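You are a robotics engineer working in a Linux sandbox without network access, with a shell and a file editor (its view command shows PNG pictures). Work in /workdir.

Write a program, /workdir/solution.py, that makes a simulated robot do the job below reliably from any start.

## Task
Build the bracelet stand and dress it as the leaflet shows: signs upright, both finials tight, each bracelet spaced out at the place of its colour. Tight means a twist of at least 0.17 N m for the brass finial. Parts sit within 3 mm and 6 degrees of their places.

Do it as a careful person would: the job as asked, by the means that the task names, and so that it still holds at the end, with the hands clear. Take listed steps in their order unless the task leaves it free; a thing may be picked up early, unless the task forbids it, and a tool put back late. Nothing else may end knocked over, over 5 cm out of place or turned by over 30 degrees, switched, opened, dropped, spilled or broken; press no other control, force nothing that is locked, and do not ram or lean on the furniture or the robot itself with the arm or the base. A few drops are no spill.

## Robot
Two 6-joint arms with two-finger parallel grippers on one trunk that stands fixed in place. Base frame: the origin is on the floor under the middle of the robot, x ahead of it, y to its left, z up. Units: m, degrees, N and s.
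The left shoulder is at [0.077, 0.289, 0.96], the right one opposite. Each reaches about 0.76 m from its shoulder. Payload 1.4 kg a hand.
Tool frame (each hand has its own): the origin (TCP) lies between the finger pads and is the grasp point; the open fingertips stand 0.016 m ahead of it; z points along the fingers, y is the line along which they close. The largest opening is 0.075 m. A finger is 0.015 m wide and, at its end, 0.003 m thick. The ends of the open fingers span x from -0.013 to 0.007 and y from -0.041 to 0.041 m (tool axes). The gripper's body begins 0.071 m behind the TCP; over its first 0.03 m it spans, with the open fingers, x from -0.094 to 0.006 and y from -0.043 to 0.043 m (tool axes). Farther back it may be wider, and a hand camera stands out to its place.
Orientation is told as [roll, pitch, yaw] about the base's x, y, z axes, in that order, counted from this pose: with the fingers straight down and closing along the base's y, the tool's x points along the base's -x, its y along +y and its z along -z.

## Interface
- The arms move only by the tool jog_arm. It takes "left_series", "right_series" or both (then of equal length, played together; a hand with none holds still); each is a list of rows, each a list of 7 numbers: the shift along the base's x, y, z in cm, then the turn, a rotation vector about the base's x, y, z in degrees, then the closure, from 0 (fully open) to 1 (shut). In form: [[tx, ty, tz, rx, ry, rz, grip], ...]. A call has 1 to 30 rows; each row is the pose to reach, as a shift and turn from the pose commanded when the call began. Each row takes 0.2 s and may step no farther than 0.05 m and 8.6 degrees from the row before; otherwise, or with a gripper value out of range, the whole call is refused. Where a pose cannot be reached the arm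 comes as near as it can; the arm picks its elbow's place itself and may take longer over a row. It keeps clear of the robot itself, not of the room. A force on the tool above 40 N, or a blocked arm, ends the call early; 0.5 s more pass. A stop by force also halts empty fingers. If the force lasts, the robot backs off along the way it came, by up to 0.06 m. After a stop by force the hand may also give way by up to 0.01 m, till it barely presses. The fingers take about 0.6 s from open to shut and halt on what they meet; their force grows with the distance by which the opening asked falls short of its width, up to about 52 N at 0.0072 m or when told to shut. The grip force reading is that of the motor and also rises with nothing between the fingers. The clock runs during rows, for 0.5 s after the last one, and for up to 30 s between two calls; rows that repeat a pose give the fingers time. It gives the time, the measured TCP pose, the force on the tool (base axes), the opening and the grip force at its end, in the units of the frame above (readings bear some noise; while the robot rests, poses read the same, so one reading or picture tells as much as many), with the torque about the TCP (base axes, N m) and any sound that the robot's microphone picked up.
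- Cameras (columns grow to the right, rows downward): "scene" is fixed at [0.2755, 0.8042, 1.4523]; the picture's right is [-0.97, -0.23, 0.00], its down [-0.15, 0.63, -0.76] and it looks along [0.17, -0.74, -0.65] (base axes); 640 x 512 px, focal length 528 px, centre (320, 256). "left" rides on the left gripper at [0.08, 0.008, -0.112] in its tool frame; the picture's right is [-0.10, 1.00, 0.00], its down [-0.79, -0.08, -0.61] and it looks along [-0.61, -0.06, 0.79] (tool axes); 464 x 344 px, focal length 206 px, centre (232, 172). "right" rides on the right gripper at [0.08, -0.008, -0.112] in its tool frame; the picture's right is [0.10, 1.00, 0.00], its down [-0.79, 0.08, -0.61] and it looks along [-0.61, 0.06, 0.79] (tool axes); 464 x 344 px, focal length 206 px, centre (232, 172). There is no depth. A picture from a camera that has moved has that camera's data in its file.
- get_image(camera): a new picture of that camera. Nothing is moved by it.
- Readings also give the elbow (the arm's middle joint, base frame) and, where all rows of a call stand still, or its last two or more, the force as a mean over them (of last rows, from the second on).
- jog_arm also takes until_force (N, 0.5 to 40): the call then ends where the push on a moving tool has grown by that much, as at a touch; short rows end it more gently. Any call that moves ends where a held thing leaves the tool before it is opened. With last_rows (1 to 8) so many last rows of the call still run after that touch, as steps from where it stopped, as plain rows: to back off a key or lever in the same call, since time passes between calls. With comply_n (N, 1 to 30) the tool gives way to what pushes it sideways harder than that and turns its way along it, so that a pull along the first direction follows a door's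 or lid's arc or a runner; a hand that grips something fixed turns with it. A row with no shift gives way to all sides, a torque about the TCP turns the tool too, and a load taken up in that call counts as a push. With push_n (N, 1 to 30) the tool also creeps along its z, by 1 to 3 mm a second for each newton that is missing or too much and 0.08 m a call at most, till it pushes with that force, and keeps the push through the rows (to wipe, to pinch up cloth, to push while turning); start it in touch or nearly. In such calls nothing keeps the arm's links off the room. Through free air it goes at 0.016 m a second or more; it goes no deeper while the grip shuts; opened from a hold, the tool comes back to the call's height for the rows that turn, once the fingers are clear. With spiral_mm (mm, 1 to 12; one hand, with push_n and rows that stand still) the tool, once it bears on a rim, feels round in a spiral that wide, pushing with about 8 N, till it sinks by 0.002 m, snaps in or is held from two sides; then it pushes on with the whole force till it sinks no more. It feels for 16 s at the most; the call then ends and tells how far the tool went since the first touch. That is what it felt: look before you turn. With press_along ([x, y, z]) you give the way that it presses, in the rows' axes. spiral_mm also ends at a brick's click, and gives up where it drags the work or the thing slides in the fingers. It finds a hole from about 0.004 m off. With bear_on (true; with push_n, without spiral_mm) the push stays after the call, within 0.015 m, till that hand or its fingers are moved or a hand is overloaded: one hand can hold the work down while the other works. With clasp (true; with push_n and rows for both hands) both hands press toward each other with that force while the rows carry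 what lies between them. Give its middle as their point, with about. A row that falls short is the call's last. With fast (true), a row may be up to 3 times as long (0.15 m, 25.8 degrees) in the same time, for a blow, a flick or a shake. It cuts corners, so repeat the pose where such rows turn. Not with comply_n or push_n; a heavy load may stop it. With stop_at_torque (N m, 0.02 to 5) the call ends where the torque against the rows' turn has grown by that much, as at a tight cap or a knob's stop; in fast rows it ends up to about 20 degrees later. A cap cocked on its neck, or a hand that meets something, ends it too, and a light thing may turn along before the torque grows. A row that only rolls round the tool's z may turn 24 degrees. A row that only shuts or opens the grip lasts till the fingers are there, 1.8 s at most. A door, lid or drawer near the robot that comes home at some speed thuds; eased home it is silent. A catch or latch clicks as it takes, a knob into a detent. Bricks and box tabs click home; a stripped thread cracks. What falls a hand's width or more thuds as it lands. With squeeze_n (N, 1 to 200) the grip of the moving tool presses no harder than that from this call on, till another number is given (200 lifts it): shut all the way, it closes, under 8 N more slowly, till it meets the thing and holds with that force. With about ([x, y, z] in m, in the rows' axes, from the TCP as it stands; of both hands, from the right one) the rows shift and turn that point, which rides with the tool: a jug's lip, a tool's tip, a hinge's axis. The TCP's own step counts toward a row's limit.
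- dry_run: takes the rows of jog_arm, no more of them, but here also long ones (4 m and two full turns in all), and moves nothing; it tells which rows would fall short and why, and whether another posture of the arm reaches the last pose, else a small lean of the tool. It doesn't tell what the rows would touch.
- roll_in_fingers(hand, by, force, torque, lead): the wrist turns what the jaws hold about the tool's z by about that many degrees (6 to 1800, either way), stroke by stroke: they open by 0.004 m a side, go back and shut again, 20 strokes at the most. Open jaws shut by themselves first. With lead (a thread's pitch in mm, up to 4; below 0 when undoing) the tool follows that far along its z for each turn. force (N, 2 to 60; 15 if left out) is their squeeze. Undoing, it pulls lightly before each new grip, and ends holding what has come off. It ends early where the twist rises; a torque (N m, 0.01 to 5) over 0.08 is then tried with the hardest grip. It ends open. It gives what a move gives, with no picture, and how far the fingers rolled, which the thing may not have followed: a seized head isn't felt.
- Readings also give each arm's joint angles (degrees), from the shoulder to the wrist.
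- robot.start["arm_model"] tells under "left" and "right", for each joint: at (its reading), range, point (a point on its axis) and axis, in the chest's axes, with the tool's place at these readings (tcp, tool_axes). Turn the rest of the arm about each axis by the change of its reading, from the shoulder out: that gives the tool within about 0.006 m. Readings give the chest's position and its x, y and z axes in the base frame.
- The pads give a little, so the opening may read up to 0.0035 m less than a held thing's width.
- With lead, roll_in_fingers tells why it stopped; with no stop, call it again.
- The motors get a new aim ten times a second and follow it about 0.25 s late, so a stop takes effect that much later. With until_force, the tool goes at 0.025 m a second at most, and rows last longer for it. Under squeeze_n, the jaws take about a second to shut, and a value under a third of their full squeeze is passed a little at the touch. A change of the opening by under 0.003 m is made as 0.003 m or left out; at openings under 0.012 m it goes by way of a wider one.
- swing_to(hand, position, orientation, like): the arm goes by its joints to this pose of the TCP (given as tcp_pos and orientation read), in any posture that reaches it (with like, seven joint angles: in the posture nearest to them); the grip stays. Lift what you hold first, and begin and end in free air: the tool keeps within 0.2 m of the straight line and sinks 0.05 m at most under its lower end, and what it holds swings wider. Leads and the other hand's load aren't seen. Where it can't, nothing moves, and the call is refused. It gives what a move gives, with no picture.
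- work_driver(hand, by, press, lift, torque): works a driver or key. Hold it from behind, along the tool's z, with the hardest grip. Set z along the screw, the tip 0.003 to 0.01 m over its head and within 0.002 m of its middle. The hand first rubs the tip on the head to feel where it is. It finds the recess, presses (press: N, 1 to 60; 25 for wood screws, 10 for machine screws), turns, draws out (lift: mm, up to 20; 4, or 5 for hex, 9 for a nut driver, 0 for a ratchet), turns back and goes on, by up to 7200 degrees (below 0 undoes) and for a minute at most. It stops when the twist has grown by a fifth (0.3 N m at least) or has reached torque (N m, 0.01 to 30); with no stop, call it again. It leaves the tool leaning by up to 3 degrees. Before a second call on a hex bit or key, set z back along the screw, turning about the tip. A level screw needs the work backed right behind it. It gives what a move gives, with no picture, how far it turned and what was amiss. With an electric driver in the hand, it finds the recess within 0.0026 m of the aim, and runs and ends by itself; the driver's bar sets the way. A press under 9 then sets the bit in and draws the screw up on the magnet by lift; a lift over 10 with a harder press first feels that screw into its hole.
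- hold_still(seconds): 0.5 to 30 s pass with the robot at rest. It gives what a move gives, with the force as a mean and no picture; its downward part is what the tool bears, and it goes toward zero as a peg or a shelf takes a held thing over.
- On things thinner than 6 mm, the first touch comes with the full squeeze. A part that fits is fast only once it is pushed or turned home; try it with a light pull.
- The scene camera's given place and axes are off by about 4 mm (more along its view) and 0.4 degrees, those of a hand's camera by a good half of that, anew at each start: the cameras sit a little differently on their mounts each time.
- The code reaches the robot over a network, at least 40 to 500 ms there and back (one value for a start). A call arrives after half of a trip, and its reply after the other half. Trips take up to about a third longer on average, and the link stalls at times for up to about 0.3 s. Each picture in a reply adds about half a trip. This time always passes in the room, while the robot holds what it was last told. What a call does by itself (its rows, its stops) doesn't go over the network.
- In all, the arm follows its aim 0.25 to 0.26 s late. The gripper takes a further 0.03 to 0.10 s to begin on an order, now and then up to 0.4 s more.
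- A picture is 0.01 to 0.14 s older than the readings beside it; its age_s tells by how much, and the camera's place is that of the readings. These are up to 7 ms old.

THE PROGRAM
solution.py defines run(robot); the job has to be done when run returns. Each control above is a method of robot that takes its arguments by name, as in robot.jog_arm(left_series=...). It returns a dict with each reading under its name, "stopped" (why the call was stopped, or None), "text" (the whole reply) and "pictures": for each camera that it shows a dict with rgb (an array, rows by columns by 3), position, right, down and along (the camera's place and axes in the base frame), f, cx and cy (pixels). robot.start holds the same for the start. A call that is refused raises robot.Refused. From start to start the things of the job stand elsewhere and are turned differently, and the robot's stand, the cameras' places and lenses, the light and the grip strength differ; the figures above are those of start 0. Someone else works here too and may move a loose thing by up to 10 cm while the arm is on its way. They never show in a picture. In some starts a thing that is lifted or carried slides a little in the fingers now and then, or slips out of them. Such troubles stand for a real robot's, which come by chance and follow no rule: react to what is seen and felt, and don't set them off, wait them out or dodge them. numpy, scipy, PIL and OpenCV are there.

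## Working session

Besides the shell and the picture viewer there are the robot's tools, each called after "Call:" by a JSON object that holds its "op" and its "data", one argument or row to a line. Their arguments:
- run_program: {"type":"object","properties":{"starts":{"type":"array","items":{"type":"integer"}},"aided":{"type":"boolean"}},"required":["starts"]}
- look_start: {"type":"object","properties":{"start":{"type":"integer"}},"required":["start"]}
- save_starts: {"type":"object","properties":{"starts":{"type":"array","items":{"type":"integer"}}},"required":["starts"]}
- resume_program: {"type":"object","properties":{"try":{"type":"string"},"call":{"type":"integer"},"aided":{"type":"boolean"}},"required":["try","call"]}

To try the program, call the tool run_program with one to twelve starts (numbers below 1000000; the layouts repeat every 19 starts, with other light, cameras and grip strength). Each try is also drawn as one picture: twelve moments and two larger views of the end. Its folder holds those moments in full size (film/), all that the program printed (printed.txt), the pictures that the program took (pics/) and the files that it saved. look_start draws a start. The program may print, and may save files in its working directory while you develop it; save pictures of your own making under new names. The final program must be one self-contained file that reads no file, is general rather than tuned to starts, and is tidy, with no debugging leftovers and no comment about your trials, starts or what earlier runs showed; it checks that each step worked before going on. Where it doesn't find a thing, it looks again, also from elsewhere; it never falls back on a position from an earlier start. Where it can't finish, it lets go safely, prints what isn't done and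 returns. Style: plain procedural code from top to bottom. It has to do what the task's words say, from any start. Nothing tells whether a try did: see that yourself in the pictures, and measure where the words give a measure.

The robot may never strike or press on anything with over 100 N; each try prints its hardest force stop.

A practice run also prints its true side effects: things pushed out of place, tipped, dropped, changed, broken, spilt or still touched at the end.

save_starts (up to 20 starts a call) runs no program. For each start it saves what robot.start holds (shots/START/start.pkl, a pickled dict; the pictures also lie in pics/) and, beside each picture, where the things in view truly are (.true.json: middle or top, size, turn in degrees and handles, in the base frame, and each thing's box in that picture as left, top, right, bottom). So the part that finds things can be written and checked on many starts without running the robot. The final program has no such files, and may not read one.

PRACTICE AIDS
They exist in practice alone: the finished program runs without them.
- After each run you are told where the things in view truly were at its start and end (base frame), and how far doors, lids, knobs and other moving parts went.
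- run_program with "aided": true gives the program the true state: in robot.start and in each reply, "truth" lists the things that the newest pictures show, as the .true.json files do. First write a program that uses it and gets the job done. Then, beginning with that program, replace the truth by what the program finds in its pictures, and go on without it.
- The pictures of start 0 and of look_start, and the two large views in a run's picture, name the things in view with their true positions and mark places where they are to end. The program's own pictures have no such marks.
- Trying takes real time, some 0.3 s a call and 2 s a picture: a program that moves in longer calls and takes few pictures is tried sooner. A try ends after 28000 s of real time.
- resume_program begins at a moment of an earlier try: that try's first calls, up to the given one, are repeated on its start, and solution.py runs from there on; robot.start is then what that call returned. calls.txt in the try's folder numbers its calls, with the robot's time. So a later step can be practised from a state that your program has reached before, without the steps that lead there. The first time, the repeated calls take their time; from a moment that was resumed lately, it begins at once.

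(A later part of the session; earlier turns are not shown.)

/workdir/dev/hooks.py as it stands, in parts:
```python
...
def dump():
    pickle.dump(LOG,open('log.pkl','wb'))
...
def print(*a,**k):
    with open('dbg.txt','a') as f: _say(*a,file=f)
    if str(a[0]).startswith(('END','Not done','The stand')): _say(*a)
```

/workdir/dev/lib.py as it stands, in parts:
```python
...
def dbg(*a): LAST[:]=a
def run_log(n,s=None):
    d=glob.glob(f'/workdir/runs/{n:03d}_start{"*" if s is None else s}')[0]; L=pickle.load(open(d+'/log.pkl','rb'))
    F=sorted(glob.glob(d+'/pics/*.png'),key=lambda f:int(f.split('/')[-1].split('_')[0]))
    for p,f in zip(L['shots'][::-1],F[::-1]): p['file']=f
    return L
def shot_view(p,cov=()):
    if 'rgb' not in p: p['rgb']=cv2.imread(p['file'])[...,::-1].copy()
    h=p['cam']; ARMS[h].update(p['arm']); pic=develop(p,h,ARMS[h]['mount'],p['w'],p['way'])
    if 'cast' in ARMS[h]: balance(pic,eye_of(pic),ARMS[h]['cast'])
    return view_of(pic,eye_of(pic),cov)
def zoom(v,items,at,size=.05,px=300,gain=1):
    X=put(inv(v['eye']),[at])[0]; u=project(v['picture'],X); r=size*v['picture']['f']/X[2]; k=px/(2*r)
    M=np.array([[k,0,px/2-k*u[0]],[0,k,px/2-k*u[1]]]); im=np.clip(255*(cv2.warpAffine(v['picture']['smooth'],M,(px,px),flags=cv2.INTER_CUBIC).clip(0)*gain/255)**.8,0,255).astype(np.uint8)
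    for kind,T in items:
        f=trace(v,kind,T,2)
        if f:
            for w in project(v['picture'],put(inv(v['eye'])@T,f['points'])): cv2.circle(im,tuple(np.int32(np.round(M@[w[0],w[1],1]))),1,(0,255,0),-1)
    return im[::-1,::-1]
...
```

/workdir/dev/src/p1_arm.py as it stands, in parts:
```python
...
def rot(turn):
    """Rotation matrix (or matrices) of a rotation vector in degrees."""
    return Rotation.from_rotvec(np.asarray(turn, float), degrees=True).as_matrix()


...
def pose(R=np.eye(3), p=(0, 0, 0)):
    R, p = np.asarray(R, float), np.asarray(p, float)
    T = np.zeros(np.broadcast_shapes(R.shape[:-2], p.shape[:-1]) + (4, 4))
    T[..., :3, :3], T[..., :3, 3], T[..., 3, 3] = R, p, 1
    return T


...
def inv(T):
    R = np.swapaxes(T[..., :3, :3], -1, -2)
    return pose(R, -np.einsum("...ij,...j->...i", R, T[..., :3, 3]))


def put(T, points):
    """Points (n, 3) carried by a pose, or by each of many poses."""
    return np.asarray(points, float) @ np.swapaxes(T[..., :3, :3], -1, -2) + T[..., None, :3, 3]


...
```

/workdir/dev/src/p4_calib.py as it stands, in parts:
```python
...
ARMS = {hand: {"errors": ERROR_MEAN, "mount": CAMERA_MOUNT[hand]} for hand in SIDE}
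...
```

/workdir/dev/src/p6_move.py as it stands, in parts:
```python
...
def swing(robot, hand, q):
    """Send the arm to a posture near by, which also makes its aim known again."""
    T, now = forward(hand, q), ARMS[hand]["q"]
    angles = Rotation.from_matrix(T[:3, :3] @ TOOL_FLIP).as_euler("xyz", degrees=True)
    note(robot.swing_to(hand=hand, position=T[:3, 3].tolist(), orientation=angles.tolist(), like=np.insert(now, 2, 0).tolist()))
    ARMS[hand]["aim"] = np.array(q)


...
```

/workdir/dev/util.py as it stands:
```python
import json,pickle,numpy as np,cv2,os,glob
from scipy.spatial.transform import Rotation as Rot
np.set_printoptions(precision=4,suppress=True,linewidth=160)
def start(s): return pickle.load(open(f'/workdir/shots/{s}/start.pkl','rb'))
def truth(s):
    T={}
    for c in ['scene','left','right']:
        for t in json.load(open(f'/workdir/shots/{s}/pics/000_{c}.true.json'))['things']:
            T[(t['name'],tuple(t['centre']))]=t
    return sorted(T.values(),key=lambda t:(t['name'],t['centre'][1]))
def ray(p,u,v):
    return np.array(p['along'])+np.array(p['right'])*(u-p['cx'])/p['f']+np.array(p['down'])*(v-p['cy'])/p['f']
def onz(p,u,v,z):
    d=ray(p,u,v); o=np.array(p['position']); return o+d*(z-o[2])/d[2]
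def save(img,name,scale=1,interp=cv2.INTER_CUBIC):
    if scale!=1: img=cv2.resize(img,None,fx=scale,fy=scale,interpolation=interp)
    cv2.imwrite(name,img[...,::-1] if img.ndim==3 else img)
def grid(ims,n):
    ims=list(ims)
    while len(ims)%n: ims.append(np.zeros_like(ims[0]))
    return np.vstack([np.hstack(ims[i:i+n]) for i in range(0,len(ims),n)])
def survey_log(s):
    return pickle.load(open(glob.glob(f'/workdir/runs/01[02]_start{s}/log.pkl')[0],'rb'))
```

```bash
cd /workdir/runs; ls | tail -12; ls 055_start3 | head; cat /workdir/dev/lib.py | head -80; cat /workdir/dev/sh1.py; grep -n "bracelet" 055_start3/dbg.txt | head -60
```

```text
054_start6
054_start9
055_start1
055_start12
055_start13
055_start14
055_start17
055_start2
055_start3
055_start5
055_start8
055_start9
calls.txt
dbg.txt
film
film.png
log.pkl
pics
printed.txt
solution.py
import sys,time; sys.path.insert(0,'/workdir/dev')
from util import *
for _f in sorted(glob.glob('/workdir/dev/src/p*.py')): exec(compile(open(_f).read(),_f,'exec'))
bare=view_of
def overlay(view,items,k=2,mask=False):
    pic=view['picture']; im=cv2.resize(np.clip(pic['smooth'],0,255).astype(np.uint8),None,fx=k,fy=k,interpolation=cv2.INTER_CUBIC)
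    if mask: im[cv2.resize(pic['free'].astype(np.uint8),None,fx=k,fy=k,interpolation=cv2.INTER_NEAREST)==0,0]+=60
    for kind,T in items:
        f=trace(view,kind,T,2)
        if f:
            for u in project(pic,put(inv(view['eye'])@T,f['points'])): cv2.circle(im,tuple(np.int32((u+.5)*k)),max(1,k//3),(0,255,0),-1)
    return im[::-1,::-1]
def true_things(s):
    out=[]
    for t in truth(s):
        n=t['name']; c=np.array(t['centre']); y=t['yaw']
        if 'base' in n: out.append(('base',pose(rot([0,0,y+90]),[c[0],c[1],.768])))
        elif 'post' in n: out.append((n.split()[0]+' post',pose(rot([0,0,y+90]),[c[0],c[1],.746])))
        elif 'collar' in n: out.append(('collar',pose(rot([0,0,y]),c)))
        elif 'velvet' in n: out.append(('bar',pose(rot([0,0,y]),c)))
        elif 'bracelet' in n: out.append(('bracelet',pose(rot([0,0,y])@rot([0,t['tilt'],0]),c)))
    S=sorted([t['centre'] for t in truth(s) if 'sign' in t['name']])
    if len(S)==3: out+=[(k+' sign',pose(p=c)) for k,c in zip(('red','cream','black'),S)]
    return out
def oldcam(h,p,q,way,tau,mount):
    T=forward(h,q+p[:6]+p[17:23]*way+p[23:29]*tau+p[29:35]*np.tanh(tau/.1)); sh=pose(p=shoulder(h))
    return sh@pose(rot([p[9],p[10],0]),p[6:9]/1000)@inv(sh)@T@pose(rot(p[11:14]),p[14:17]/1000)@mount
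def true_views(s):
    CAL=pickle.load(open('/tmp/cal.pkl','rb')); OUT=pickle.load(open('/tmp/sight.pkl','rb')); L,M=survey_log(s); V=[]
    for h in SIDE:
        o=OUT[s,h]; W=[]
        for x in o['S']:
            p=L[x['i']]; pic=develop(p,h,o['mount'],p['w'],p['way']); W.append(bare(pic,oldcam(h,CAL[s,h],x['q'],x['way'],x['tau'],o['mount'])))
        t=np.vstack([table_pixels(v['picture'],v['eye']) for v in W]); t=t[t[:,2]>np.percentile(t[:,2],45)]; cast=np.median(t,0)
        for v in W: balance(v['picture'],v['eye'],cast)
        V+=W
    return V
def more_things(s):
    T=true_things(s); d=dict(T)
    T.append(('holder',pose(p=np.r_[(d['short post'][:2,3]+d['tall post'][:2,3])/2,.753]))); T.append(('rack',pose(p=np.r_[d["cream sign"][:2,3],.752])))
    return T
def crop(v,items,at,size=.09,k=6):
    X=put(inv(v['eye']),[at])[0]; u=project(v['picture'],X); r=int(size*206/X[2]); 
    if not in_sight(v['picture'],X,u)[0]: return None
    im=overlay(v,items,k)[::-1,::-1]; return cv2.resize(cv2.getRectSubPix(np.ascontiguousarray(im),(2*r*k,2*r*k),tuple((u+.5)*k)),(460,460),interpolation=cv2.INTER_AREA)[::-1,::-1]
def load_survey(s):
    L,M=survey_log(s); P=[]
    for h in SIDE:
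        fit_mount(h,[develop(p,h,CAMERA_MOUNT[h],p['w'],p['way']) for p in L if p['cam']==h and p['w']>.07])
        P+=[develop(p,h,ARMS[h]['mount'],p['w'],p['way']) for p in L if p['cam']==h]
    return P
def cal_views(s):
    """views by the program's own calibration, and the pose that takes truth into that frame"""
    P=load_survey(s)
    if not os.path.exists(f'/tmp/c{s}.pkl'):
        B=calibrate(P); pickle.dump((B,{h:dict(ARMS[h]) for h in SIDE}),open(f'/tmp/c{s}.pkl','wb'))
    B,A=pickle.load(open(f'/tmp/c{s}.pkl','rb'))
    for h in SIDE: ARMS[h].update(A[h]); fit_cast(h,[p for p in P if p['hand']==h])
    return [view_of(p,eye_of(p),[('trunk',np.eye(4))]) for p in P],B,B@inv(dict(true_things(s))['base'])
LAST=[]
def dbg(*a): LAST[:]=a
def run_log(n,s=None):
    d=glob.glob(f'/workdir/runs/{n:03d}_start{"*" if s is None else s}')[0]; L=pickle.load(open(d+'/log.pkl','rb'))
    F=sorted(glob.glob(d+'/pics/*.png'),key=lambda f:int(f.split('/')[-1].split('_')[0]))
    for p,f in zip(L['shots'][::-1],F[::-1]): p['file']=f
    return L
def shot_view(p,cov=()):
    if 'rgb' not in p: p['rgb']=cv2.imread(p['file'])[...,::-1].copy()
    h=p['cam']; ARMS[h].update(p['arm']); pic=develop(p,h,ARMS[h]['mount'],p['w'],p['way'])
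    if 'cast' in ARMS[h]: balance(pic,eye_of(pic),ARMS[h]['cast'])
    return view_of(pic,eye_of(pic),cov)
def zoom(v,items,at,size=.05,px=300,gain=1):
    X=put(inv(v['eye']),[at])[0]; u=project(v['picture'],X); r=size*v['picture']['f']/X[2]; k=px/(2*r)
    M=np.array([[k,0,px/2-k*u[0]],[0,k,px/2-k*u[1]]]); im=np.clip(255*(cv2.warpAffine(v['picture']['smooth'],M,(px,px),flags=cv2.INTER_CUBIC).clip(0)*gain/255)**.8,0,255).astype(np.uint8)
    for kind,T in items:
        f=trace(v,kind,T,2)
        if f:
            for w in project(v['picture'],put(inv(v['eye'])@T,f['points'])): cv2.circle(im,tuple(np.int32(np.round(M@[w[0],w[1],1]))),1,(0,255,0),-1)
    return im[::-1,::-1]
def load_run(n,s,count=None):
from lib import *
L=run_log(*map(int,sys.argv[1].split(':'))); ims=[]
idx=eval(sys.argv[2]) if len(sys.argv)>2 else range(len(L['shots']))
size=float(sys.argv[3]) if len(sys.argv)>3 else .06
for i in idx:
    p=L['shots'][i]; v=shot_view(p); h=p['cam']; T=v['eye']@inv(camera_on(h))
    items=[(t['kind'],T@p['hold'] if t['state']=='held' else t['pose']) for n,t in p['things'].items() if n not in('trunk','leaflet') and (t['state']=='held' or gap(t['pose'],T)[0]<.2)]
    im=np.ascontiguousarray(zoom(v,items if len(sys.argv)<5 else [],put(T,[[0,0,.02]])[0],size,330)); cv2.putText(im,str(i),(3,14),0,.5,(255,0,0)); ims.append(im)
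save(grid(ims,4),'/tmp/o.png')
3:  slide [0.6 0.1 90.0] [0.472 0.060 0.000] {'bar 2': 48, 'tray 2': 5, 'purple bracelet': 33}
13:  park purple bracelet right 11 lying [0.397 -0.325]
14:  take purple bracelet ('right', 11) [0.357 0.060 0.750] tool z [0.000 -0.001 -1.000]
411:@ 34 step yellow bracelet call 682 shot 109 cpu 79
412:  take yellow bracelet ('left', 5) [0.541 0.436 0.772] tool z [0.307 0.148 -0.940]
418:@ 35 hover yellow bracelet call 694 shot 112 cpu 92
433:  CHECK yellow bracelet [0.829 0.061 -0.055] [0.001 -0.134 -0.218] 0.4771
434:  TRUE yellow bracelet [0.0 2.0 0.3] yaw -1 tilt 13
435:@ 36 step teal bracelet call 706 shot 116 cpu 93
436:  take teal bracelet ('left', 3) [0.364 0.359 0.778] tool z [-0.259 0.001 -0.966]
442:@ 37 hover teal bracelet call 716 shot 119 cpu 95
457:  CHECK teal bracelet [1.2 0.1 -0.0] [-0.001 -0.042 -0.265] 0.4633
458:  TRUE teal bracelet [1.0 3.0 0.3] yaw -1 tilt 16
459:@ 38 step purple bracelet call 728 shot 123 cpu 96
460:  take purple bracelet ('right', 9) [0.396 -0.325 0.750] tool z [-0.148 0.554 -0.819]
466:@ 39 hover purple bracelet call 743 shot 126 cpu 98
477:  CHECK purple bracelet [0.813 0.473 -0.074] [0.002 0.016 -0.113] 0.4015
478:  TRUE purple bracelet [0.0 -1.0 0.3] yaw 11 tilt 119
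479:@ 40 step orange bracelet call 752 shot 129 cpu 99
480:  take orange bracelet ('right', 5) [0.389 -0.177 0.778] tool z [-0.249 0.338 -0.908]
486:@ 41 hover orange bracelet call 763 shot 132 cpu 108
505:  CHECK orange bracelet [-0.379 -0.473 0.008] [-0.001 0.090 0.377] 0.4881
506:  TRUE orange bracelet [1.0 0.0 0.3] yaw 1 tilt 49
507:@ 42 step white bracelet call 778 shot 137 cpu 109
508:  take white bracelet ('right', 6) [0.386 -0.127 0.778] tool z [0.242 0.492 -0.836]
514:@ 43 hover white bracelet call 788 shot 140 cpu 112
525:  CHECK white bracelet [-0.999 -0.159 -0.015] [0.008 0.086 0.011] 0.3116
528:  CHECK white bracelet [-4.4 -0.0 0.1] [0.0 -0.4 1.2] 0.3169
531:  CHECK white bracelet [7.5 -0.1 -0.0] [-0.003 0.276 -0.694] 0.1875
532:  TRUE white bracelet [-96.0 1.0 -84.7] yaw 0 tilt 12
534:  candidate white bracelet 0.6143 lying [0.439 0.599 0.750] -> 0.2371 leaning [0.442 0.596 0.750]
536:  candidate white bracelet 0.398 upright [0.356 0.407 0.775] -> -0.1814 leaning [0.365 0.407 0.779]
538:  candidate white bracelet 0.2419 upright [0.326 0.124 0.798] -> -0.6754 leaning [0.380 0.133 0.825]
540:  candidate white bracelet 0.3 leaning [0.544 0.068 0.760] -> 0.5086 leaning [0.508 0.054 0.736]
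541:  FOUND white bracelet leaning [0.508 0.054 0.736] axes x [0.991 0.039 0.130] z [-0.115 0.754 0.647] TRUE off [-129.4 -39.5 96.9] yaw -90.0 tilt 12
542:@ 44 step white bracelet call 879 shot 180 cpu 129
543:white bracelet: the white bracelet is out of reach
544:@ 45 step white bracelet call 879 shot 180 cpu 147
545:white bracelet: the white bracelet is out of reach
546:@ 46 step white bracelet call 879 shot 180 cpu 166
547:white bracelet: the white bracelet is out of reach
548:@ 47 step white bracelet call 879 shot 180 cpu 184
549:white bracelet: the white bracelet is out of reach
550:@ 48 step white bracelet call 879 shot 180 cpu 202
551:white bracelet: the white bracelet is out of reach
552:@ 49 step white bracelet call 879 shot 180 cpu 222
553:white bracelet: the white bracelet is out of reach
554:@ 50 step white bracelet call 879 shot 180 cpu 242
555:white bracelet: the white bracelet is out of reach
556:@ 51 step white bracelet call 879 shot 180 cpu 262
557:white bracelet: the white bracelet is out of reach
558:@ 52 step white bracelet call 879 shot 180 cpu 283
559:white bracelet: the white bracelet is out of reach
560:@ 53 step white bracelet call 879 shot 180 cpu 305
561:white bracelet: the white bracelet is out of reach
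562:@ 54 step white bracelet call 879 shot 180 cpu 326
563:white bracelet: the white bracelet is out of reach
564:@ 55 step white bracelet call 879 shot 180 cpu 347
565:white bracelet: the white bracelet is out of reach
566:@ 56 step white bracelet call 879 shot 180 cpu 368
```

```bash
cd /workdir/runs; for s in 1 2 3 5 8 9 12 13 14 17; do echo "== $s"; awk '/take .* bracelet/{t=$2" "$4$5" "$(NF-2)$(NF-1)$NF} /CHECK .* bracelet/{c=$4" m"$NF} /TRUE .* bracelet/{print t, "| "c, "|",$2,$4,$5,$6,$8; t="   recheck"}' 055_start$s/dbg.txt; done | cut -c1-120
```

```text
== 1
yellow ('left',4) [-0.2630.159-0.951] | [-1.9 m0.4769 | yellow [-0.798 -0.469 0.300] -1
yellow ('right',3) [-0.0000.001-1.000] | [-0.413 m0.5412 | yellow [-0.781 0.530 0.300] -1
teal ('left',3) [0.000-0.000-1.000] | [-0.162 m0.4682 | teal [-0.2 1.5 0.3] 0
purple ('right',9) [-0.406-0.406-0.819] | [1.5 m0.4751 | purple [-1.6 0.5 -0.7] 4
orange ('right',4) [-0.2080.227-0.951] | [-0.175 m0.4743 | orange [-0.442 -0.455 0.300] 0
white ('right',13) [-0.1970.540-0.819] | [-3.6 m0.4502 | white [-96.7 2.5 -84.7] 0
white ('right',4) [0.2520.177-0.951] | [1.4 m0.4517 | white [-96.7 2.5 -84.7] 0
red ('left',10) [-0.4670.176-0.866] | [0.3 m0.4533 | red [-0.2 1.9 0.3] -1
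blue ('right',3) [-0.2520.060-0.966] | [-0.805 m0.6138 | blue [-97.6 0.5 -84.7] 4
green ('left',4) [-0.248-0.183-0.951] | [0.819 m0.3637 | green [3.6 0.8 0.3] -2
   recheck | [1.7 m0.6012 | yellow [-0.7 2.5 0.3] 0
   recheck | [-1.8 m0.5633 | purple [-1.6 0.5 0.3] 4
   recheck | [1.7 m0.4657 | white [-0.2 91.9 0.3] -1
   recheck | [-1.3 m0.5557 | blue [-97.6 0.5 -84.7] 4
   recheck | [0.685 m0.5642 | teal [-0.2 1.5 0.3] 0
   recheck | [-0.573 m0.5208 | orange [-0.442 -0.455 0.300] 0
   recheck | [1.5 m0.5576 | red [-0.2 1.9 0.3] -1
   recheck | [0.139 m0.4144 | green [3.6 0.8 0.3] -2
== 2
yellow ('left',4) [-0.2680.153-0.951] | [2.4 m0.5615 | yellow [-0.0 3.0 0.3] 0
yellow ('right',3) [-0.000-0.001-1.000] | [2.3 m0.5561 | yellow [-1.0 3.0 0.3] 1
yellow ('right',4) [0.0000.172-0.985] | [-0.638 m0.6071 | yellow [-0.0 1.0 0.3] 1
teal ('left',14) [0.114-0.699-0.706] | [1.1 m0.5588 | teal [-0.0 2.0 0.3] 1
purple ('right',13) [-0.2100.534-0.819] | [-0.564 m0.3767 | purple [1.0 -1.0 0.3] 5
orange ('right',4) [0.175-0.002-0.985] | [1.7 m0.6244 | orange [-2.0 1.0 0.3] 1
orange ('left',3) [0.0000.000-1.000] | [-0.106 m0.4682 | orange [-2.0 0.0 0.3] 1
white ('right',2) [-0.1780.251-0.952] | [2.3 m0.436 | white [-95.0 1.0 -84.7] 2
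white ('right',4) [0.2520.175-0.952] | [-1.3 m0.4731 | white [-95.0 1.0 -84.7] 2
red ('left',10) [-0.301-0.399-0.866] | [-2.1 m0.4886 | red [0.0 2.0 0.3] 0
red ('left',4) [0.256-0.173-0.951] | [0.120 m0.6458 | red [1.0 0.0 0.3] -3
blue ('right',3) [-0.258-0.016-0.966] | [-2.9 m0.53 | blue [-94.0 -1.0 -84.7] 5
blue ('right',4) [0.2520.176-0.952] | [-2.0 m0.5285 | blue [-94.0 -1.0 -84.7] 5
blue ('right',5) [0.2430.344-0.907] | [-0.547 m0.4494 | blue [-94.0 -1.0 -84.7] 5
green ('left',10) [-0.350-0.356-0.866] | [-0.1 m0.5035 | green [4.0 3.0 0.3] -1
   recheck | [-0.263 m0.6256 | yellow [1.0 1.0 0.3] 2
   recheck | [-2.1 m0.4501 | purple [2.0 -1.0 0.3] 5
purple ('right',3) [-0.0000.005-1.000] | [0.556 m0.4087 | purple [3.0 1.0 0.3] 1
   recheck | [-0.407 m0.3151 | white [1.0 90.0 0.3] -2
== 3
yellow ('left',5) [0.3070.148-0.940] | [0.829 m0.4771 | yellow [0.0 2.0 0.3] -1
teal ('left',3) [-0.2590.001-0.966] | [1.2 m0.4633 | teal [1.0 3.0 0.3] -1
purple ('right',9) [-0.1480.554-0.819] | [0.813 m0.4015 | purple [0.0 -1.0 0.3] 11
orange ('right',5) [-0.2490.338-0.908] | [-0.379 m0.4881 | orange [1.0 0.0 0.3] 1
white ('right',6) [0.2420.492-0.836] | [7.5 m0.1875 | white [-96.0 1.0 -84.7] 0
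== 5
yellow ('left',4) [-0.2580.168-0.951] | [0.883 m0.5116 | yellow [-2.0 1.0 0.3] 0
teal ('left',3) [-0.259-0.011-0.966] | [-0.305 m0.511 | teal [1.0 1.0 0.3] -2
purple ('left',5) [0.240-0.345-0.907] | [-0.871 m0.361 | purple [-3.0 2.0 -0.7] -1
orange ('right',5) [-0.2380.347-0.907] | [-2.4 m0.4838 | orange [2.0 -2.0 0.3] 0
orange ('left',3) [-0.000-0.001-1.000] | [-0.888 m0.4174 | orange [3.0 -2.0 0.3] 0
white ('right',4) [-0.2540.174-0.951] | [-1.7 m0.3683 | white [-1.0 -2.0 0.3] -2
white ('right',5) [0.2450.339-0.908] | [1.6 m0.4373 | white [0.0 2.0 0.3] -2
red ('left',10) [-0.3890.315-0.866] | [7.7 m0.4367 | red [0.0 11.0 1.3] 7
red ('left',4) [0.253-0.177-0.951] | [1.9 m0.4781 | red [0.0 4.0 0.3] 3
red ('left',5) [0.242-0.344-0.907] | [5.2 m0.4684 | red [0.0 6.0 0.3] 2
red ('right',5) [0.2510.336-0.908] | [1.2 m0.5471 | red [0.000 0.000 0.300] 2
blue ('right',10) [-0.3630.344-0.866] | [-1.0 m0.507 | blue [1.0 47.0 0.3] -1
green ('left',4) [-0.251-0.179-0.951] | [1.0 m0.5415 | green [3.0 -1.0 0.3] 0
   recheck | [0.910 m0.4826 | yellow [-3.0 1.0 0.3] -2
   recheck | [0.3 m0.5087 | purple [-6.0 2.0 0.3] -3
   recheck | [1.2 m0.2892 | white [0.0 1.0 0.3] -2
== 8
yellow ('left',4) [-0.2550.173-0.951] | [0.684 m0.4509 | yellow [1.3 2.5 0.3] -1
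teal ('left',14) [0.060-0.705-0.706] | [0.380 m0.4483 | teal [0.8 2.5 0.3] -6
purple ('right',9) [-0.406-0.406-0.819] | [0.581 m0.4265 | purple [-2.5 1.6 -0.7] 2
orange ('right',5) [-0.2830.310-0.907] | [-0.683 m0.4761 | orange [0.575 0.527 0.300] -1
white ('right',3) [-0.257-0.033-0.966] | [-1.3 m0.3632 | white [-95.7 2.5 -84.7] -2
red ('left',9) [0.314-0.481-0.819] | [-1.6 m0.5207 | red [0.810 0.841 0.300] -1
red ('left',4) [0.259-0.169-0.951] | [1.3 m0.5476 | red [1.8 1.8 0.3] 0
blue ('right',4) [-0.230-0.206-0.951] | [-3.2 m0.4416 | blue [-98.5 1.6 -84.7] 1
blue ('right',3) [0.2590.007-0.966] | [-2.4 m0.5465 | blue [-98.5 1.6 -84.7] 1
blue ('right',5) [0.2350.351-0.906] | [1.3 m0.3975 | blue [-98.5 1.6 -84.7] 1
== 9
yellow ('left',4) [0.168-0.045-0.985] | [1.6 m0.5616 | yellow [-1.5 3.1 0.3] -2
yellow ('right',4) [-0.0070.172-0.985] | [-0.689 m0.5501 | yellow [-1.6 -0.9 0.3] -1
teal ('left',2) [-0.1690.045-0.985] | [-2.1 m0.5104 | teal [0.5 -1.9 0.3] 0
teal ('left',4) [0.008-0.172-0.985] | [0.347 m0.4939 | teal [-0.480 -0.909 0.300] -1
purple ('right',3) [0.000-0.000-1.000] | [-2.2 m0.4961 | purple [-0.3 -3.0 -0.7] 0
purple ('right',2) [0.263-0.160-0.952] | [1.4 m0.4041 | purple [-0.1 3.0 -0.7] -2
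orange ('right',4) [-0.241-0.192-0.951] | [1.6 m0.4268 | orange [2.2 2.0 0.3] -1
white ('right',4) [-0.2620.165-0.951] | [0.461 m0.4123 | white [-97.6 -0.9 -84.7] -1
red ('left',9) [-0.549-0.165-0.819] | [-2.2 m0.529 | red [-0.5 -3.3 0.3] 0
red ('left',4) [0.261-0.160-0.952] | [-0.100 m0.5432 | red [-0.4 -1.3 0.3] -1
blue ('right',10) [-0.4990.032-0.866] | [3.9 m0.449 | blue [-97.1 3.0 -84.7] -3
blue ('right',4) [0.2470.182-0.952] | [-1.9 m0.5351 | blue [-97.1 3.0 -84.7] -3
blue ('right',3) [0.2590.012-0.966] | [0.208 m0.451 | blue [-97.1 3.0 -84.7] -3
green ('left',3) [0.000-0.000-1.000] | [0.692 m0.5353 | green [1.2 1.7 0.3] -1
   recheck | [-0.922 m0.5708 | yellow [-2.6 -0.9 0.3] -1
   recheck | [1.4 m0.5611 | purple [-1.1 3.0 0.3] -3
   recheck | [0.852 m0.4007 | white [-0.4 88.7 0.3] -1
   recheck | [0.061 m0.4945 | blue [-97.1 3.0 -84.7] -3
   recheck | [-1.3 m0.6345 | teal [-0.480 -0.909 0.300] -1
   recheck | [1.2 m0.4793 | orange [2.2 2.0 0.3] -1
   recheck | [-1.1 m0.5839 | red [-0.4 -1.3 0.3] -1
   recheck | [2.4 m0.6255 | green [1.2 1.7 0.3] -1
green ('left',4) [0.263-0.165-0.950] | [-0.181 m0.4997 | green [2.2 -0.3 0.3] 0
== 12
yellow ('left',4) [-0.0180.174-0.985] | [3.0 m0.5198 | yellow [-2.7 3.6 0.3] -1
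yellow ('right',4) [-0.0030.172-0.985] | [-1.0 m0.5604 | yellow [-0.781 0.530 0.300] -1
teal ('left',3) [0.0190.258-0.966] | [-0.102 m0.4724 | teal [1.8 1.5 0.3] 0
purple ('right',9) [0.0000.574-0.819] | [-0.205 m0.434 | purple [-0.566 0.520 -0.700] 8
orange ('right',5) [-0.2070.364-0.908] | [0.4 m0.5204 | orange [-1.4 -0.4 0.3] 0
white ('right',2) [0.0170.172-0.985] | [-3.5 m0.4148 | white [-1.8 -3.1 0.3] -1
white ('right',4) [0.2510.187-0.950] | [0.018 m0.3933 | white [-95.8 0.5 -84.7] 0
red ('left',10) [0.276-0.417-0.866] | [0.1 m0.5711 | red [-1.2 1.9 0.3] -1
blue ('right',10) [-0.433-0.250-0.866] | [0.7 m0.5734 | blue [-96.6 0.5 -84.7] 8
green ('left',3) [-0.0000.000-1.000] | [0.579 m0.4243 | green [-0.4 1.9 0.3] 0
   recheck | [-0.341 m0.5183 | yellow [0.219 0.513 0.300] 0
   recheck | [0.343 m0.3634 | purple [-0.566 0.520 0.300] 8
   recheck | [-0.0 m0.4295 | white [-1.2 90.9 0.3] 0
   recheck | [-1.1 m0.3651 | blue [-96.6 0.5 -84.7] 8
   recheck | [0.536 m0.4662 | teal [0.8 1.5 0.3] 0
   recheck | [-0.525 m0.546 | orange [-1.4 -0.4 0.3] 0
   recheck | [1.4 m0.5807 | red [-1.2 0.9 0.3] 0
   recheck | [1.0 m0.462 | green [-0.4 1.9 0.3] 0
== 13
== 14
yellow ('left',5) [-0.2520.335-0.908] | [1.2 m0.6272 | yellow [-0.227 0.466 0.300] 0
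teal ('left',13) [-0.081-0.568-0.819] | [0.271 m0.3061 | teal [3.1 6.5 0.3] -11
   recheck | [4.7 m0.4255 | teal [3.1 6.5 0.3] -11
teal ('right',5) [0.1740.274-0.946] | [-0.246 m0.5201 | teal [2.2 0.5 0.3] 2
purple ('right',12) [0.0050.342-0.940] | [-0.354 m0.3636 | purple [-5.4 -0.6 0.3] 6
orange ('right',4) [-0.2570.170-0.951] | [0.766 m0.4693 | orange [1.5 -1.5 0.3] 0
== 17
yellow ('left',5) [-0.1750.382-0.908] | [1.2 m0.6066 | yellow [-3.0 1.0 0.3] -2
teal ('left',4) [-0.278-0.134-0.951] | [2.0 m0.6511 | teal [2.0 2.0 0.3] -2
teal ('left',3) [0.259-0.003-0.966] | [-0.166 m0.4805 | teal [3.0 1.0 0.3] 0
purple ('right',4) [0.025-0.171-0.985] | [-0.131 m0.5501 | purple [-2.0 1.0 -0.7] -2
orange ('right',4) [-0.217-0.219-0.951] | [-0.143 m0.5738 | orange [2.0 0.0 0.3] -2
white ('right',3) [-0.255-0.039-0.966] | [-0.907 m0.4122 | white [-98.0 1.0 -84.7] -2
red ('left',10) [-0.4010.299-0.866] | [-0.525 m0.5522 | red [1.0 0.0 0.3] -1
blue ('right',10) [-0.0360.499-0.866] | [0.884 m0.5533 | blue [-98.0 1.0 -84.7] -1
green ('left',3) [-0.2550.046-0.966] | [-0.162 m0.4621 | green [2.0 0.0 0.3] -1
   recheck | [0.915 m0.5971 | yellow [-2.0 1.0 0.3] -2
   recheck | [0.032 m0.5837 | purple [-2.0 1.0 0.3] -1
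   recheck | [-0.442 m0.5158 | white [1.0 90.0 0.3] -1
   recheck | [-0.942 m0.4988 | blue [-98.0 1.0 -84.7] -1
   recheck | [0.201 m0.4306 | teal [2.0 1.0 0.3] -1
   recheck | [-0.410 m0.4973 | orange [2.0 0.0 0.3] -2
   recheck | [0.573 m0.5563 | red [1.0 0.0 0.3] -1
   recheck | [0.063 m0.5076 | green [2.0 0.0 0.3] -1
```

View /workdir/runs/055_start5/film.png

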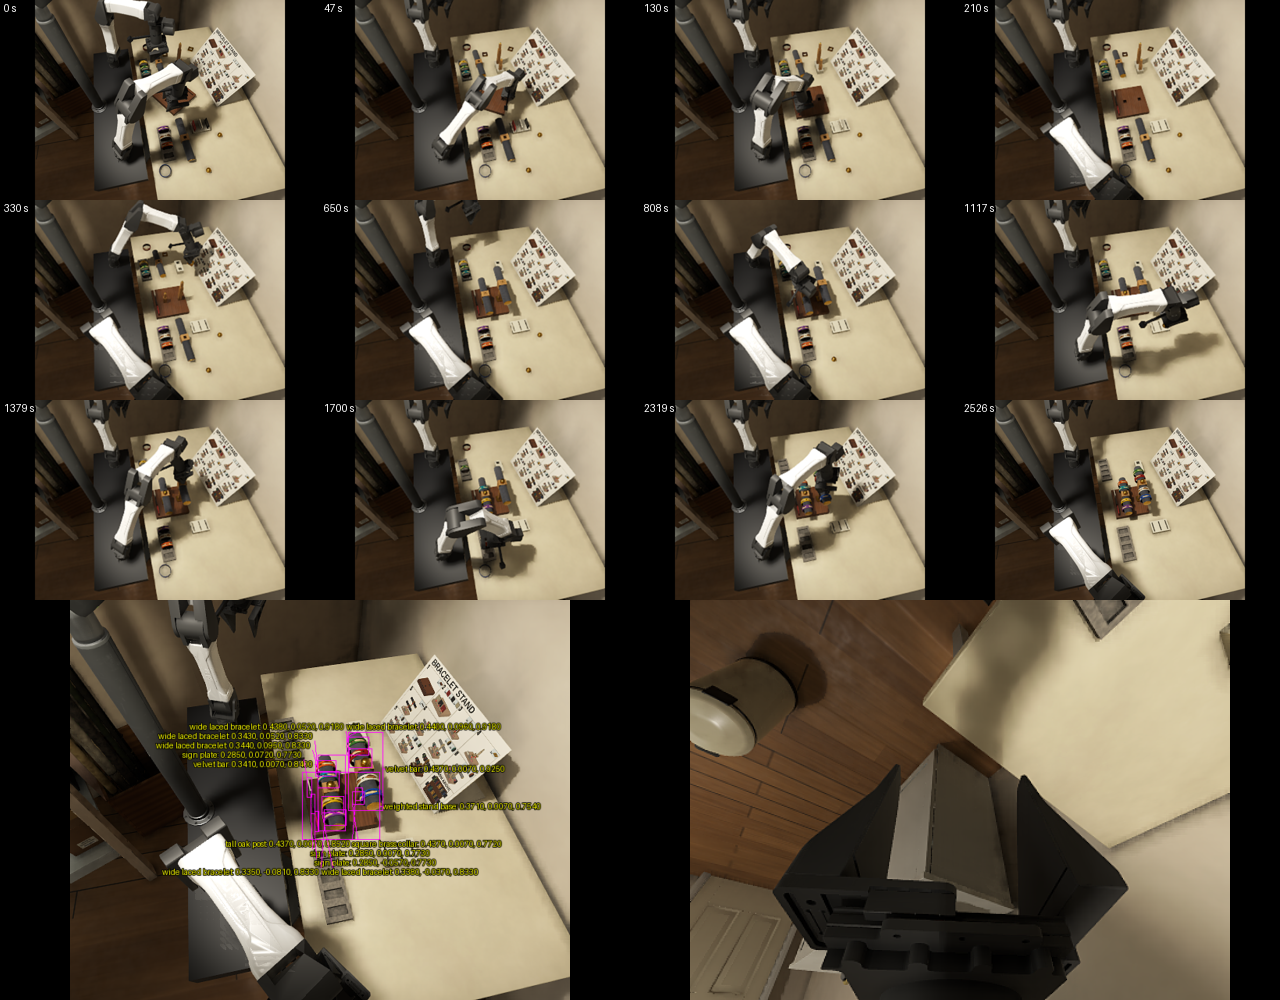

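```bash
cd /workdir/dev; export OMP_NUM_THREADS=1 OPENBLAS_NUM_THREADS=1; cat > ringset.py <<'E'
from lib import *
import copy
D=[]
for s in (1,2,3,5,8,9,12,14,17):
    L=run_log(55,s); B=None
    for i,p in enumerate(L['shots']):
        ts=p.get('truth') or []
        for t in ts:
            if 'base' in t['name']: B=pose(rot([0,0,t['yaw']+90]),t['centre'][:2]+[.768])
        if p.get('held') or B is None: continue
        th=p['things']; W=th['base']['pose']@inv(B)
        ARMS[p['cam']].update(p['arm'])
        eye=pose(np.array([p['right'],p['down'],p['along']]).T,p['position'])
        for n,t in th.items():
            if t['kind']=='bracelet' and t['state']=='placed':
                X=put(inv(eye),[t['pose'][:3,3]])[0]
                if np.linalg.norm(X)<.23 and X[2]>.8*np.linalg.norm(X) and abs(X[0])<.2*X[2]:
                    c=[(np.linalg.norm(put(W,[x['centre']])[0]-t['pose'][:3,3]),k) for k,x in enumerate(ts) if 'bracelet' in x['name']]
                    b=[(np.linalg.norm(put(W,[x['centre']])[0]-t['pose'][:3,3]),k) for k,x in enumerate(ts) if 'velvet' in x['name'] and abs(x['centre'][2]-t['pose'][2,3])<.02]
                    tr=ts[min(c)[1]] if c and min(c)[0]<.015 else None
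                    D.append(dict(s=s,i=i,name=n,p={k:v for k,v in p.items() if k!='truth'},ring=tr,bar=ts[min(b)[1]] if b else None,dist=np.linalg.norm(X)))
pickle.dump(D,open('/tmp/ringset.pkl','wb'))
import collections
print(len(D),collections.Counter((d['name'],d['ring'] is not None and d['bar'] is not None) for d in D))
ims=[]
for d in [d for d in D if d['name'].startswith('white')][::4][:16]:
    v=shot_view(d['p']); t=d['p']['things'][d['name']]
    im=np.ascontiguousarray(zoom(v,[],t['pose'][:3,3],.05,320)); cv2.putText(im,f"{d['s']}:{d['i']}",(3,14),0,.5,(255,0,0)); ims.append(im)
save(grid(ims,4),'/tmp/o.png')
E
rm -f /tmp/o.png; python ringset.py
```

```text
282 Counter({('yellow bracelet', True): 46, ('teal bracelet', True): 42, ('white bracelet', False): 41, ('red bracelet', True): 40, ('blue bracelet', False): 39, ('purple bracelet', True): 24, ('orange bracelet', True): 24, ('green bracelet', True): 16, ('white bracelet', True): 10})
```

View /tmp/o.png

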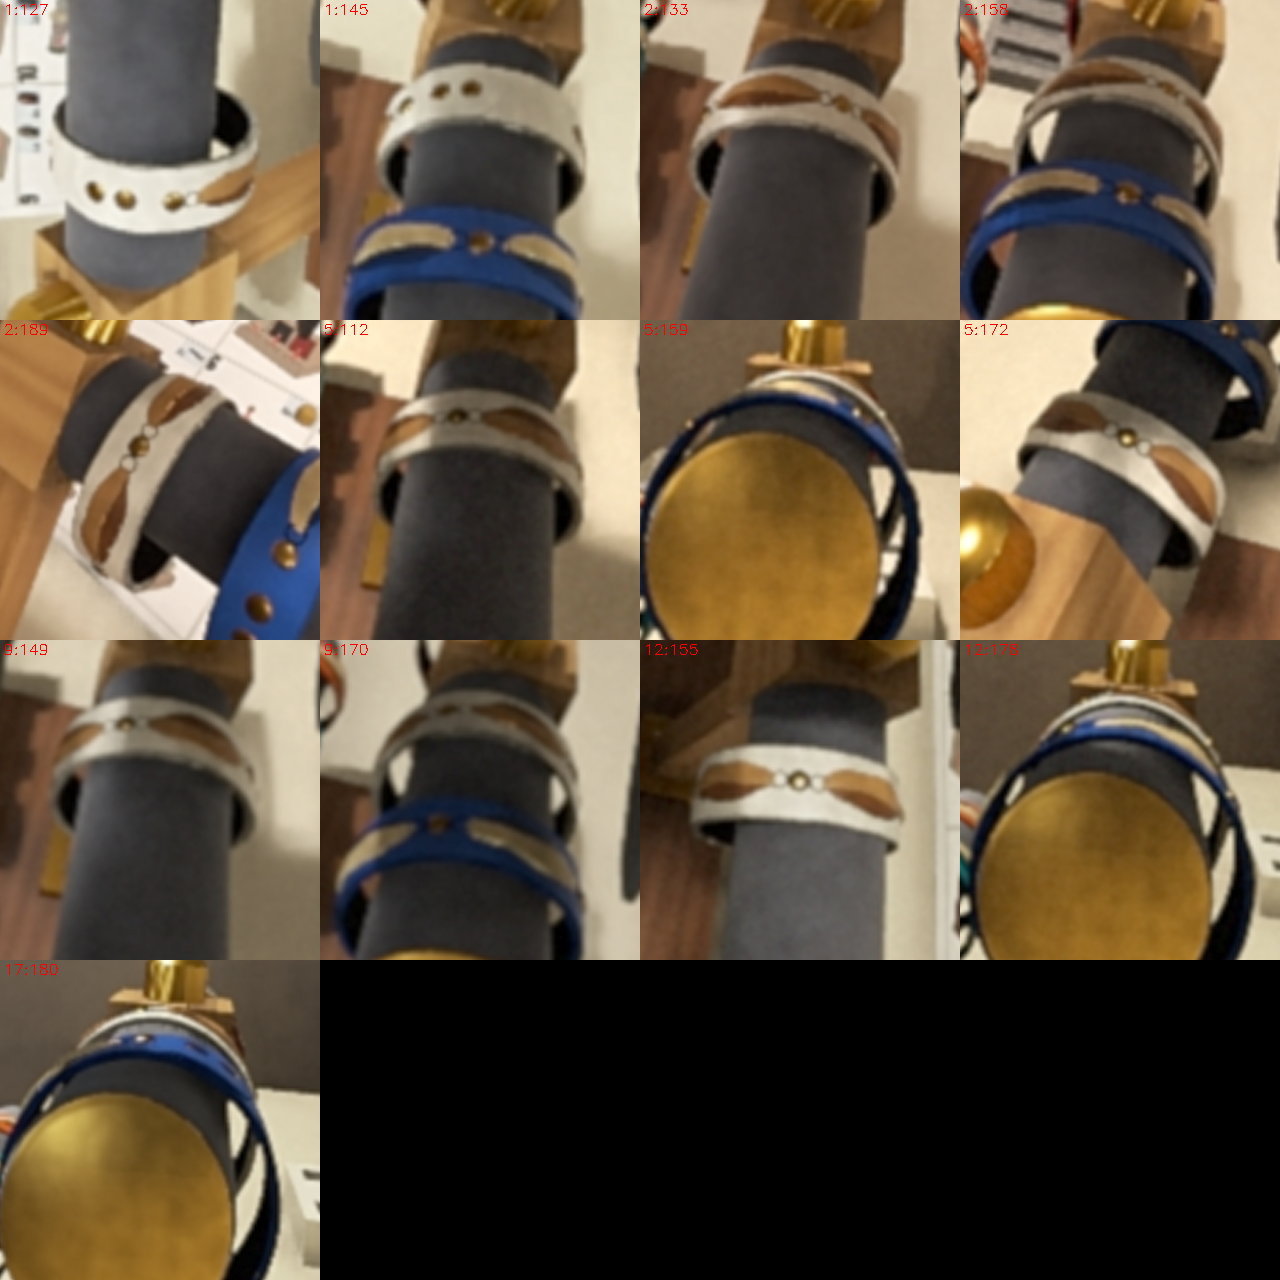

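```bash
cd /workdir/runs; cat 055_start*/dbg.txt | awk '/^  take /{n=$2" "$3; if($3~/^[(0-9]/)n=$2; k=0} /^  rake /{n="rake"} /^  seen /{k++; print n"#"k, $NF}' | python3 -c "
import sys,collections
d=collections.defaultdict(list)
for l in sys.stdin:
    *n,m=l.split(); d[' '.join(n)].append(float(m))
for n in sorted(d): print(n,' '.join('%.0f'%(100*v) for v in sorted(d[n])[:14]))
"; grep -n -B3 -A12 "seen .* 0\.[012][0-9]*$" 055_start13/dbg.txt | head -90 | cut -c1-170
```

```text
bar#1 -16 53 62 62 62 63 63 63 65 65 66 66 67 67
bar#2 56 60 62 62 63 64 64 66 67 67 67 68 68 68
black sign#1 38 47 60 60 66 69 71 73 75 85
black sign#2 43 63 64 67 70 72 73 74 82 84
blue bracelet#1 36 37 38 39 50 50 51 52 53 60 61 61 61 63
blue bracelet#2 44 46 48 48 49 51 51 53 58 59 61 63 66 68
collar#1 55 67 68 73 74 74 77 78 78 79 79 79 80 81
collar#2 0 35 52 54 55 58 59 61 70 73 73 74 75 76
cream sign#1 22 42 42 43 46 47 52 53 56 67
cream sign#2 41 41 45 45 54 57 61 67 73
finial#1 48 50 54 54 54 55 55 55 56 56 57 57 58 58
finial#2 48 49 50 50 51 51 51 53 54 54 54 55 55 56
green bracelet#1 39 51 56 57 57 66 68 70 71
green bracelet#2 52 59 60 60 65 65 74 76 77
orange bracelet#1 45 47 51 52 59 60 61 62 63 66 68
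orange bracelet#2 51 57 57 60 60 60 60 65 67 71 72
purple bracelet#1 46 47 47 49 49 54 55 56 56 57 57 58 58 60
purple bracelet#2 0 42 50 52 54 55 56 57 59 59 60 60 63 63
rake#2 -1
rake#3 57 61 80 80 84
rake#4 72 77 81 87
rake#5 76 80 88
rake#6 73 74
rake#7 85
rake#8 80
red bracelet#1 43 46 48 50 54 56 58 58 60 60 63 69 70
red bracelet#2 47 47 48 50 57 57 60 60 60 62 70 71 71
red sign#1 62 65 65 68 70 70 72 74 75 76
red sign#2 61 69 71 72 73 73 75 75 76 76
short post#1 52 53 56 59 60 60 63 65 69
short post#2 55 55 56 60 60 61 65 65 65
tall post#1 57 62 62 63 65 65 66 67 69
tall post#2 57 58 61 64 65 66 67 69 70
teal bracelet#1 -0 44 54 54 54 56 56 57 59 59 61 62 63 66
teal bracelet#2 48 49 50 59 59 59 63 63 66 66 69 73 75 78
white bracelet#1 12 35 39 39 39 40 42 44 44 45 48 50 51 53
white bracelet#2 39 40 44 46 46 50 50 53 56 56 58 58 59 59
yellow bracelet#1 51 52 54 56 59 59 60 61 61 63 64 66 66 70
yellow bracelet#2 58 61 61 61 61 62 62 63 65 67 68 69 71 73
60-  TRUE red sign [0.1 -1.5 0.0] yaw 0 tilt 0
61-@ 6 step cream sign call 80 shot 14 cpu 6
62-  take cream sign ('right', 6) [0.563 -0.144 0.773] tool z [0.501 -0.008 -0.866]
63:  seen [-0.6 -0.1 -0.1 0.0 -0.0 0.2] 0.2206
64-@ 7 step cream sign call 84 shot 15 cpu 6
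65-     fits leaning 0.56 leaning 0.56 leaning 0.55 lying 0.35
66-  candidate cream sign 0.4248 lying [0.537 -0.136 0.763] -> 0.5615 leaning [0.542 -0.140 0.742]
67-  FOUND cream sign leaning [0.542 -0.140 0.742] axes x [-0.790 0.015 -0.612] z [0.167 -0.956 -0.239] TRUE off [21.6 -1.8 31.0] yaw -90.0 tilt 0
68-  rake cream sign right [0.542 -0.140] [0.634 -0.232] [0.354 0.354 -0.866]
69-  seen [-0.4 -0.0 -0.0 -0.0 -0.0 0.1] -0.0146
70-@ 8 step cream sign call 101 shot 22 cpu 35
71-     fits leaning 0.50 leaning 0.47 caught 0.46 leaning 0.40
72-  candidate cream sign 0.507 caught [0.545 -0.137 0.739] -> 0.505 leaning [0.547 -0.146 0.746]
73-  FOUND cream sign leaning [0.547 -0.146 0.746] axes x [-0.614 -0.018 -0.789] z [0.789 -0.045 -0.613] TRUE off [16.1 3.5 26.8] yaw -90.0 tilt 0
74-  rake cream sign right [0.547 -0.146] [0.478 -0.186] [0.354 0.354 -0.866]
75-  seen [-0.7 0.0 -0.0 -0.0 -0.0 0.6] 0.5671
```

```bash
cd /workdir/dev; export OMP_NUM_THREADS=1 OPENBLAS_NUM_THREADS=1; cat > t1.py <<'E'
from lib import *
L=run_log(55,13); ims=[]
for i in range(14,21):
    p=L['shots'][i]; v=shot_view(p); th=L['shots'][14]['things']; P=th['cream sign']['pose']
    for items in ([],[('cream sign',P),('rack',th['rack']['pose'])])[:2 if i==14 else 1]:
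        im=np.ascontiguousarray(zoom(v,items,P[:3,3],.075,320)); cv2.putText(im,str(i),(3,14),0,.5,(255,0,0)); ims.append(im)
L=run_log(55,14)
import re
txt=open('/workdir/runs/055_start14/dbg.txt').read().split('\n')
k=[j for j,l in enumerate(txt) if 'step white' in l][0]; print('\n'.join(l[:200] for l in txt[k-12:k+22]))
i0=int(txt[k].split('shot')[1].split()[0]); th=L['shots'][i0]['things']; P=th['white bracelet']['pose']
for i in [i0-9,i0-8,i0-7,i0,i0,i0+1,i0+2,i0+3]:
    v=shot_view(L['shots'][i]); im=np.ascontiguousarray(zoom(v,[('bracelet',P)] if len(ims) in(8,12) else [],P[:3,3],.075,320)); cv2.putText(im,str(i),(3,14),0,.5,(255,0,0)); ims.append(im)
save(grid(ims,4),'/tmp/o.png')
E
rm -f /tmp/o.png; python t1.py
```

```text
  hold [-0.0 -0.0 -0.0 -0.0 -0.0 -0.0] 0.4129 0.4129 0.0667
  base [0.2 -0.3 -0.3 -0.0 -0.1 -0.2] 0.9111 42
  mate [0.9 -0.8 -0.1 0.0 0.1 -0.1] 0.8174
  hung [-0.1 1.0 -7.8 -0.0 -0.6 -0.2] 0
  hold [0.0 -0.0 -0.0 0.0 0.0 -0.0] 0.4389 0.4389 0.0667
  base [0.2 -0.5 -0.2 -0.0 -0.1 -0.2] 0.9091 41
  mate [0.8 -0.8 -0.0 0.0 0.1 -0.2] 0.7794
  hung [0.1 0.4 -7.3 0.0 -0.5 -0.4] 0.706
  base [0.2 -0.5 0.2 0.0 0.0 -0.2] 0.7576 30
  mate [0.7 -0.6 0.4 0.0 -0.0 -0.4] 0.6768
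  CHECK orange bracelet [0.766 -0.695 0.065] [-0.003 0.093 0.224] 0.4693
  TRUE orange bracelet [1.5 -1.5 0.3] yaw 0 tilt 51
@ 39 step white bracelet call 711 shot 111 cpu 70
  park white bracelet right 23 lying [0.389 -0.325]
  take white bracelet ('right', 23) [0.202 -0.224 0.750] tool z [-0.213 -0.146 -0.966]
  seen [-0.1 0.7 -0.2 -0.0 0.0 -0.0] 0.5307
  seen [0.7 -0.3 -0.2 -0.0 -0.0 0.0] 0.5753
  at [-3.3 -1.4 -1.9 -0.5 0.7 0.0]
  width 0.0074 0.003
@ 40 step white bracelet call 720 shot 113 cpu 75
     fits leaning 0.73 caught 0.73 lying 0.72 leaning 0.71
  candidate white bracelet 0.7157 caught [0.204 -0.224 0.751] -> 0.6397 lying [0.205 -0.225 0.750]
  FOUND white bracelet lying [0.205 -0.225 0.750] axes x [-0.001 -0.000 -1.000] z [0.968 -0.252 -0.001] TRUE off [169.5 128.7 83.0] yaw -84.0 tilt 120
  park white bracelet right 28 lying [0.389 -0.375]
  take white bracelet ('right', 28) [0.205 -0.225 0.750] tool z [-0.260 -0.002 -0.966]
  seen [0.4 0.5 -0.2 0.0 0.0 0.1] 0.5736
  seen [0.3 0.7 -0.2 -0.0 0.0 0.1] 0.6476
  at [-2.8 -1.6 -2.5 -0.4 0.7 0.0]
  width 0.0077 0.003
@ 41 step white bracelet call 744 shot 121 cpu 83
     fits caught 0.73 leaning 0.73 lying 0.72 leaning 0.71
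  candidate white bracelet 0.7116 caught [0.208 -0.224 0.751] -> 0.5554 lying [0.209 -0.224 0.750]
  FOUND white bracelet lying [0.209 -0.224 0.750] axes x [-0.000 0.000 -1.000] z [0.939 -0.344 -0.000] TRUE off [165.5 128.0 83.0] yaw -84.0 tilt 120
  park white bracelet right 28 lying [0.389 -0.450]
```

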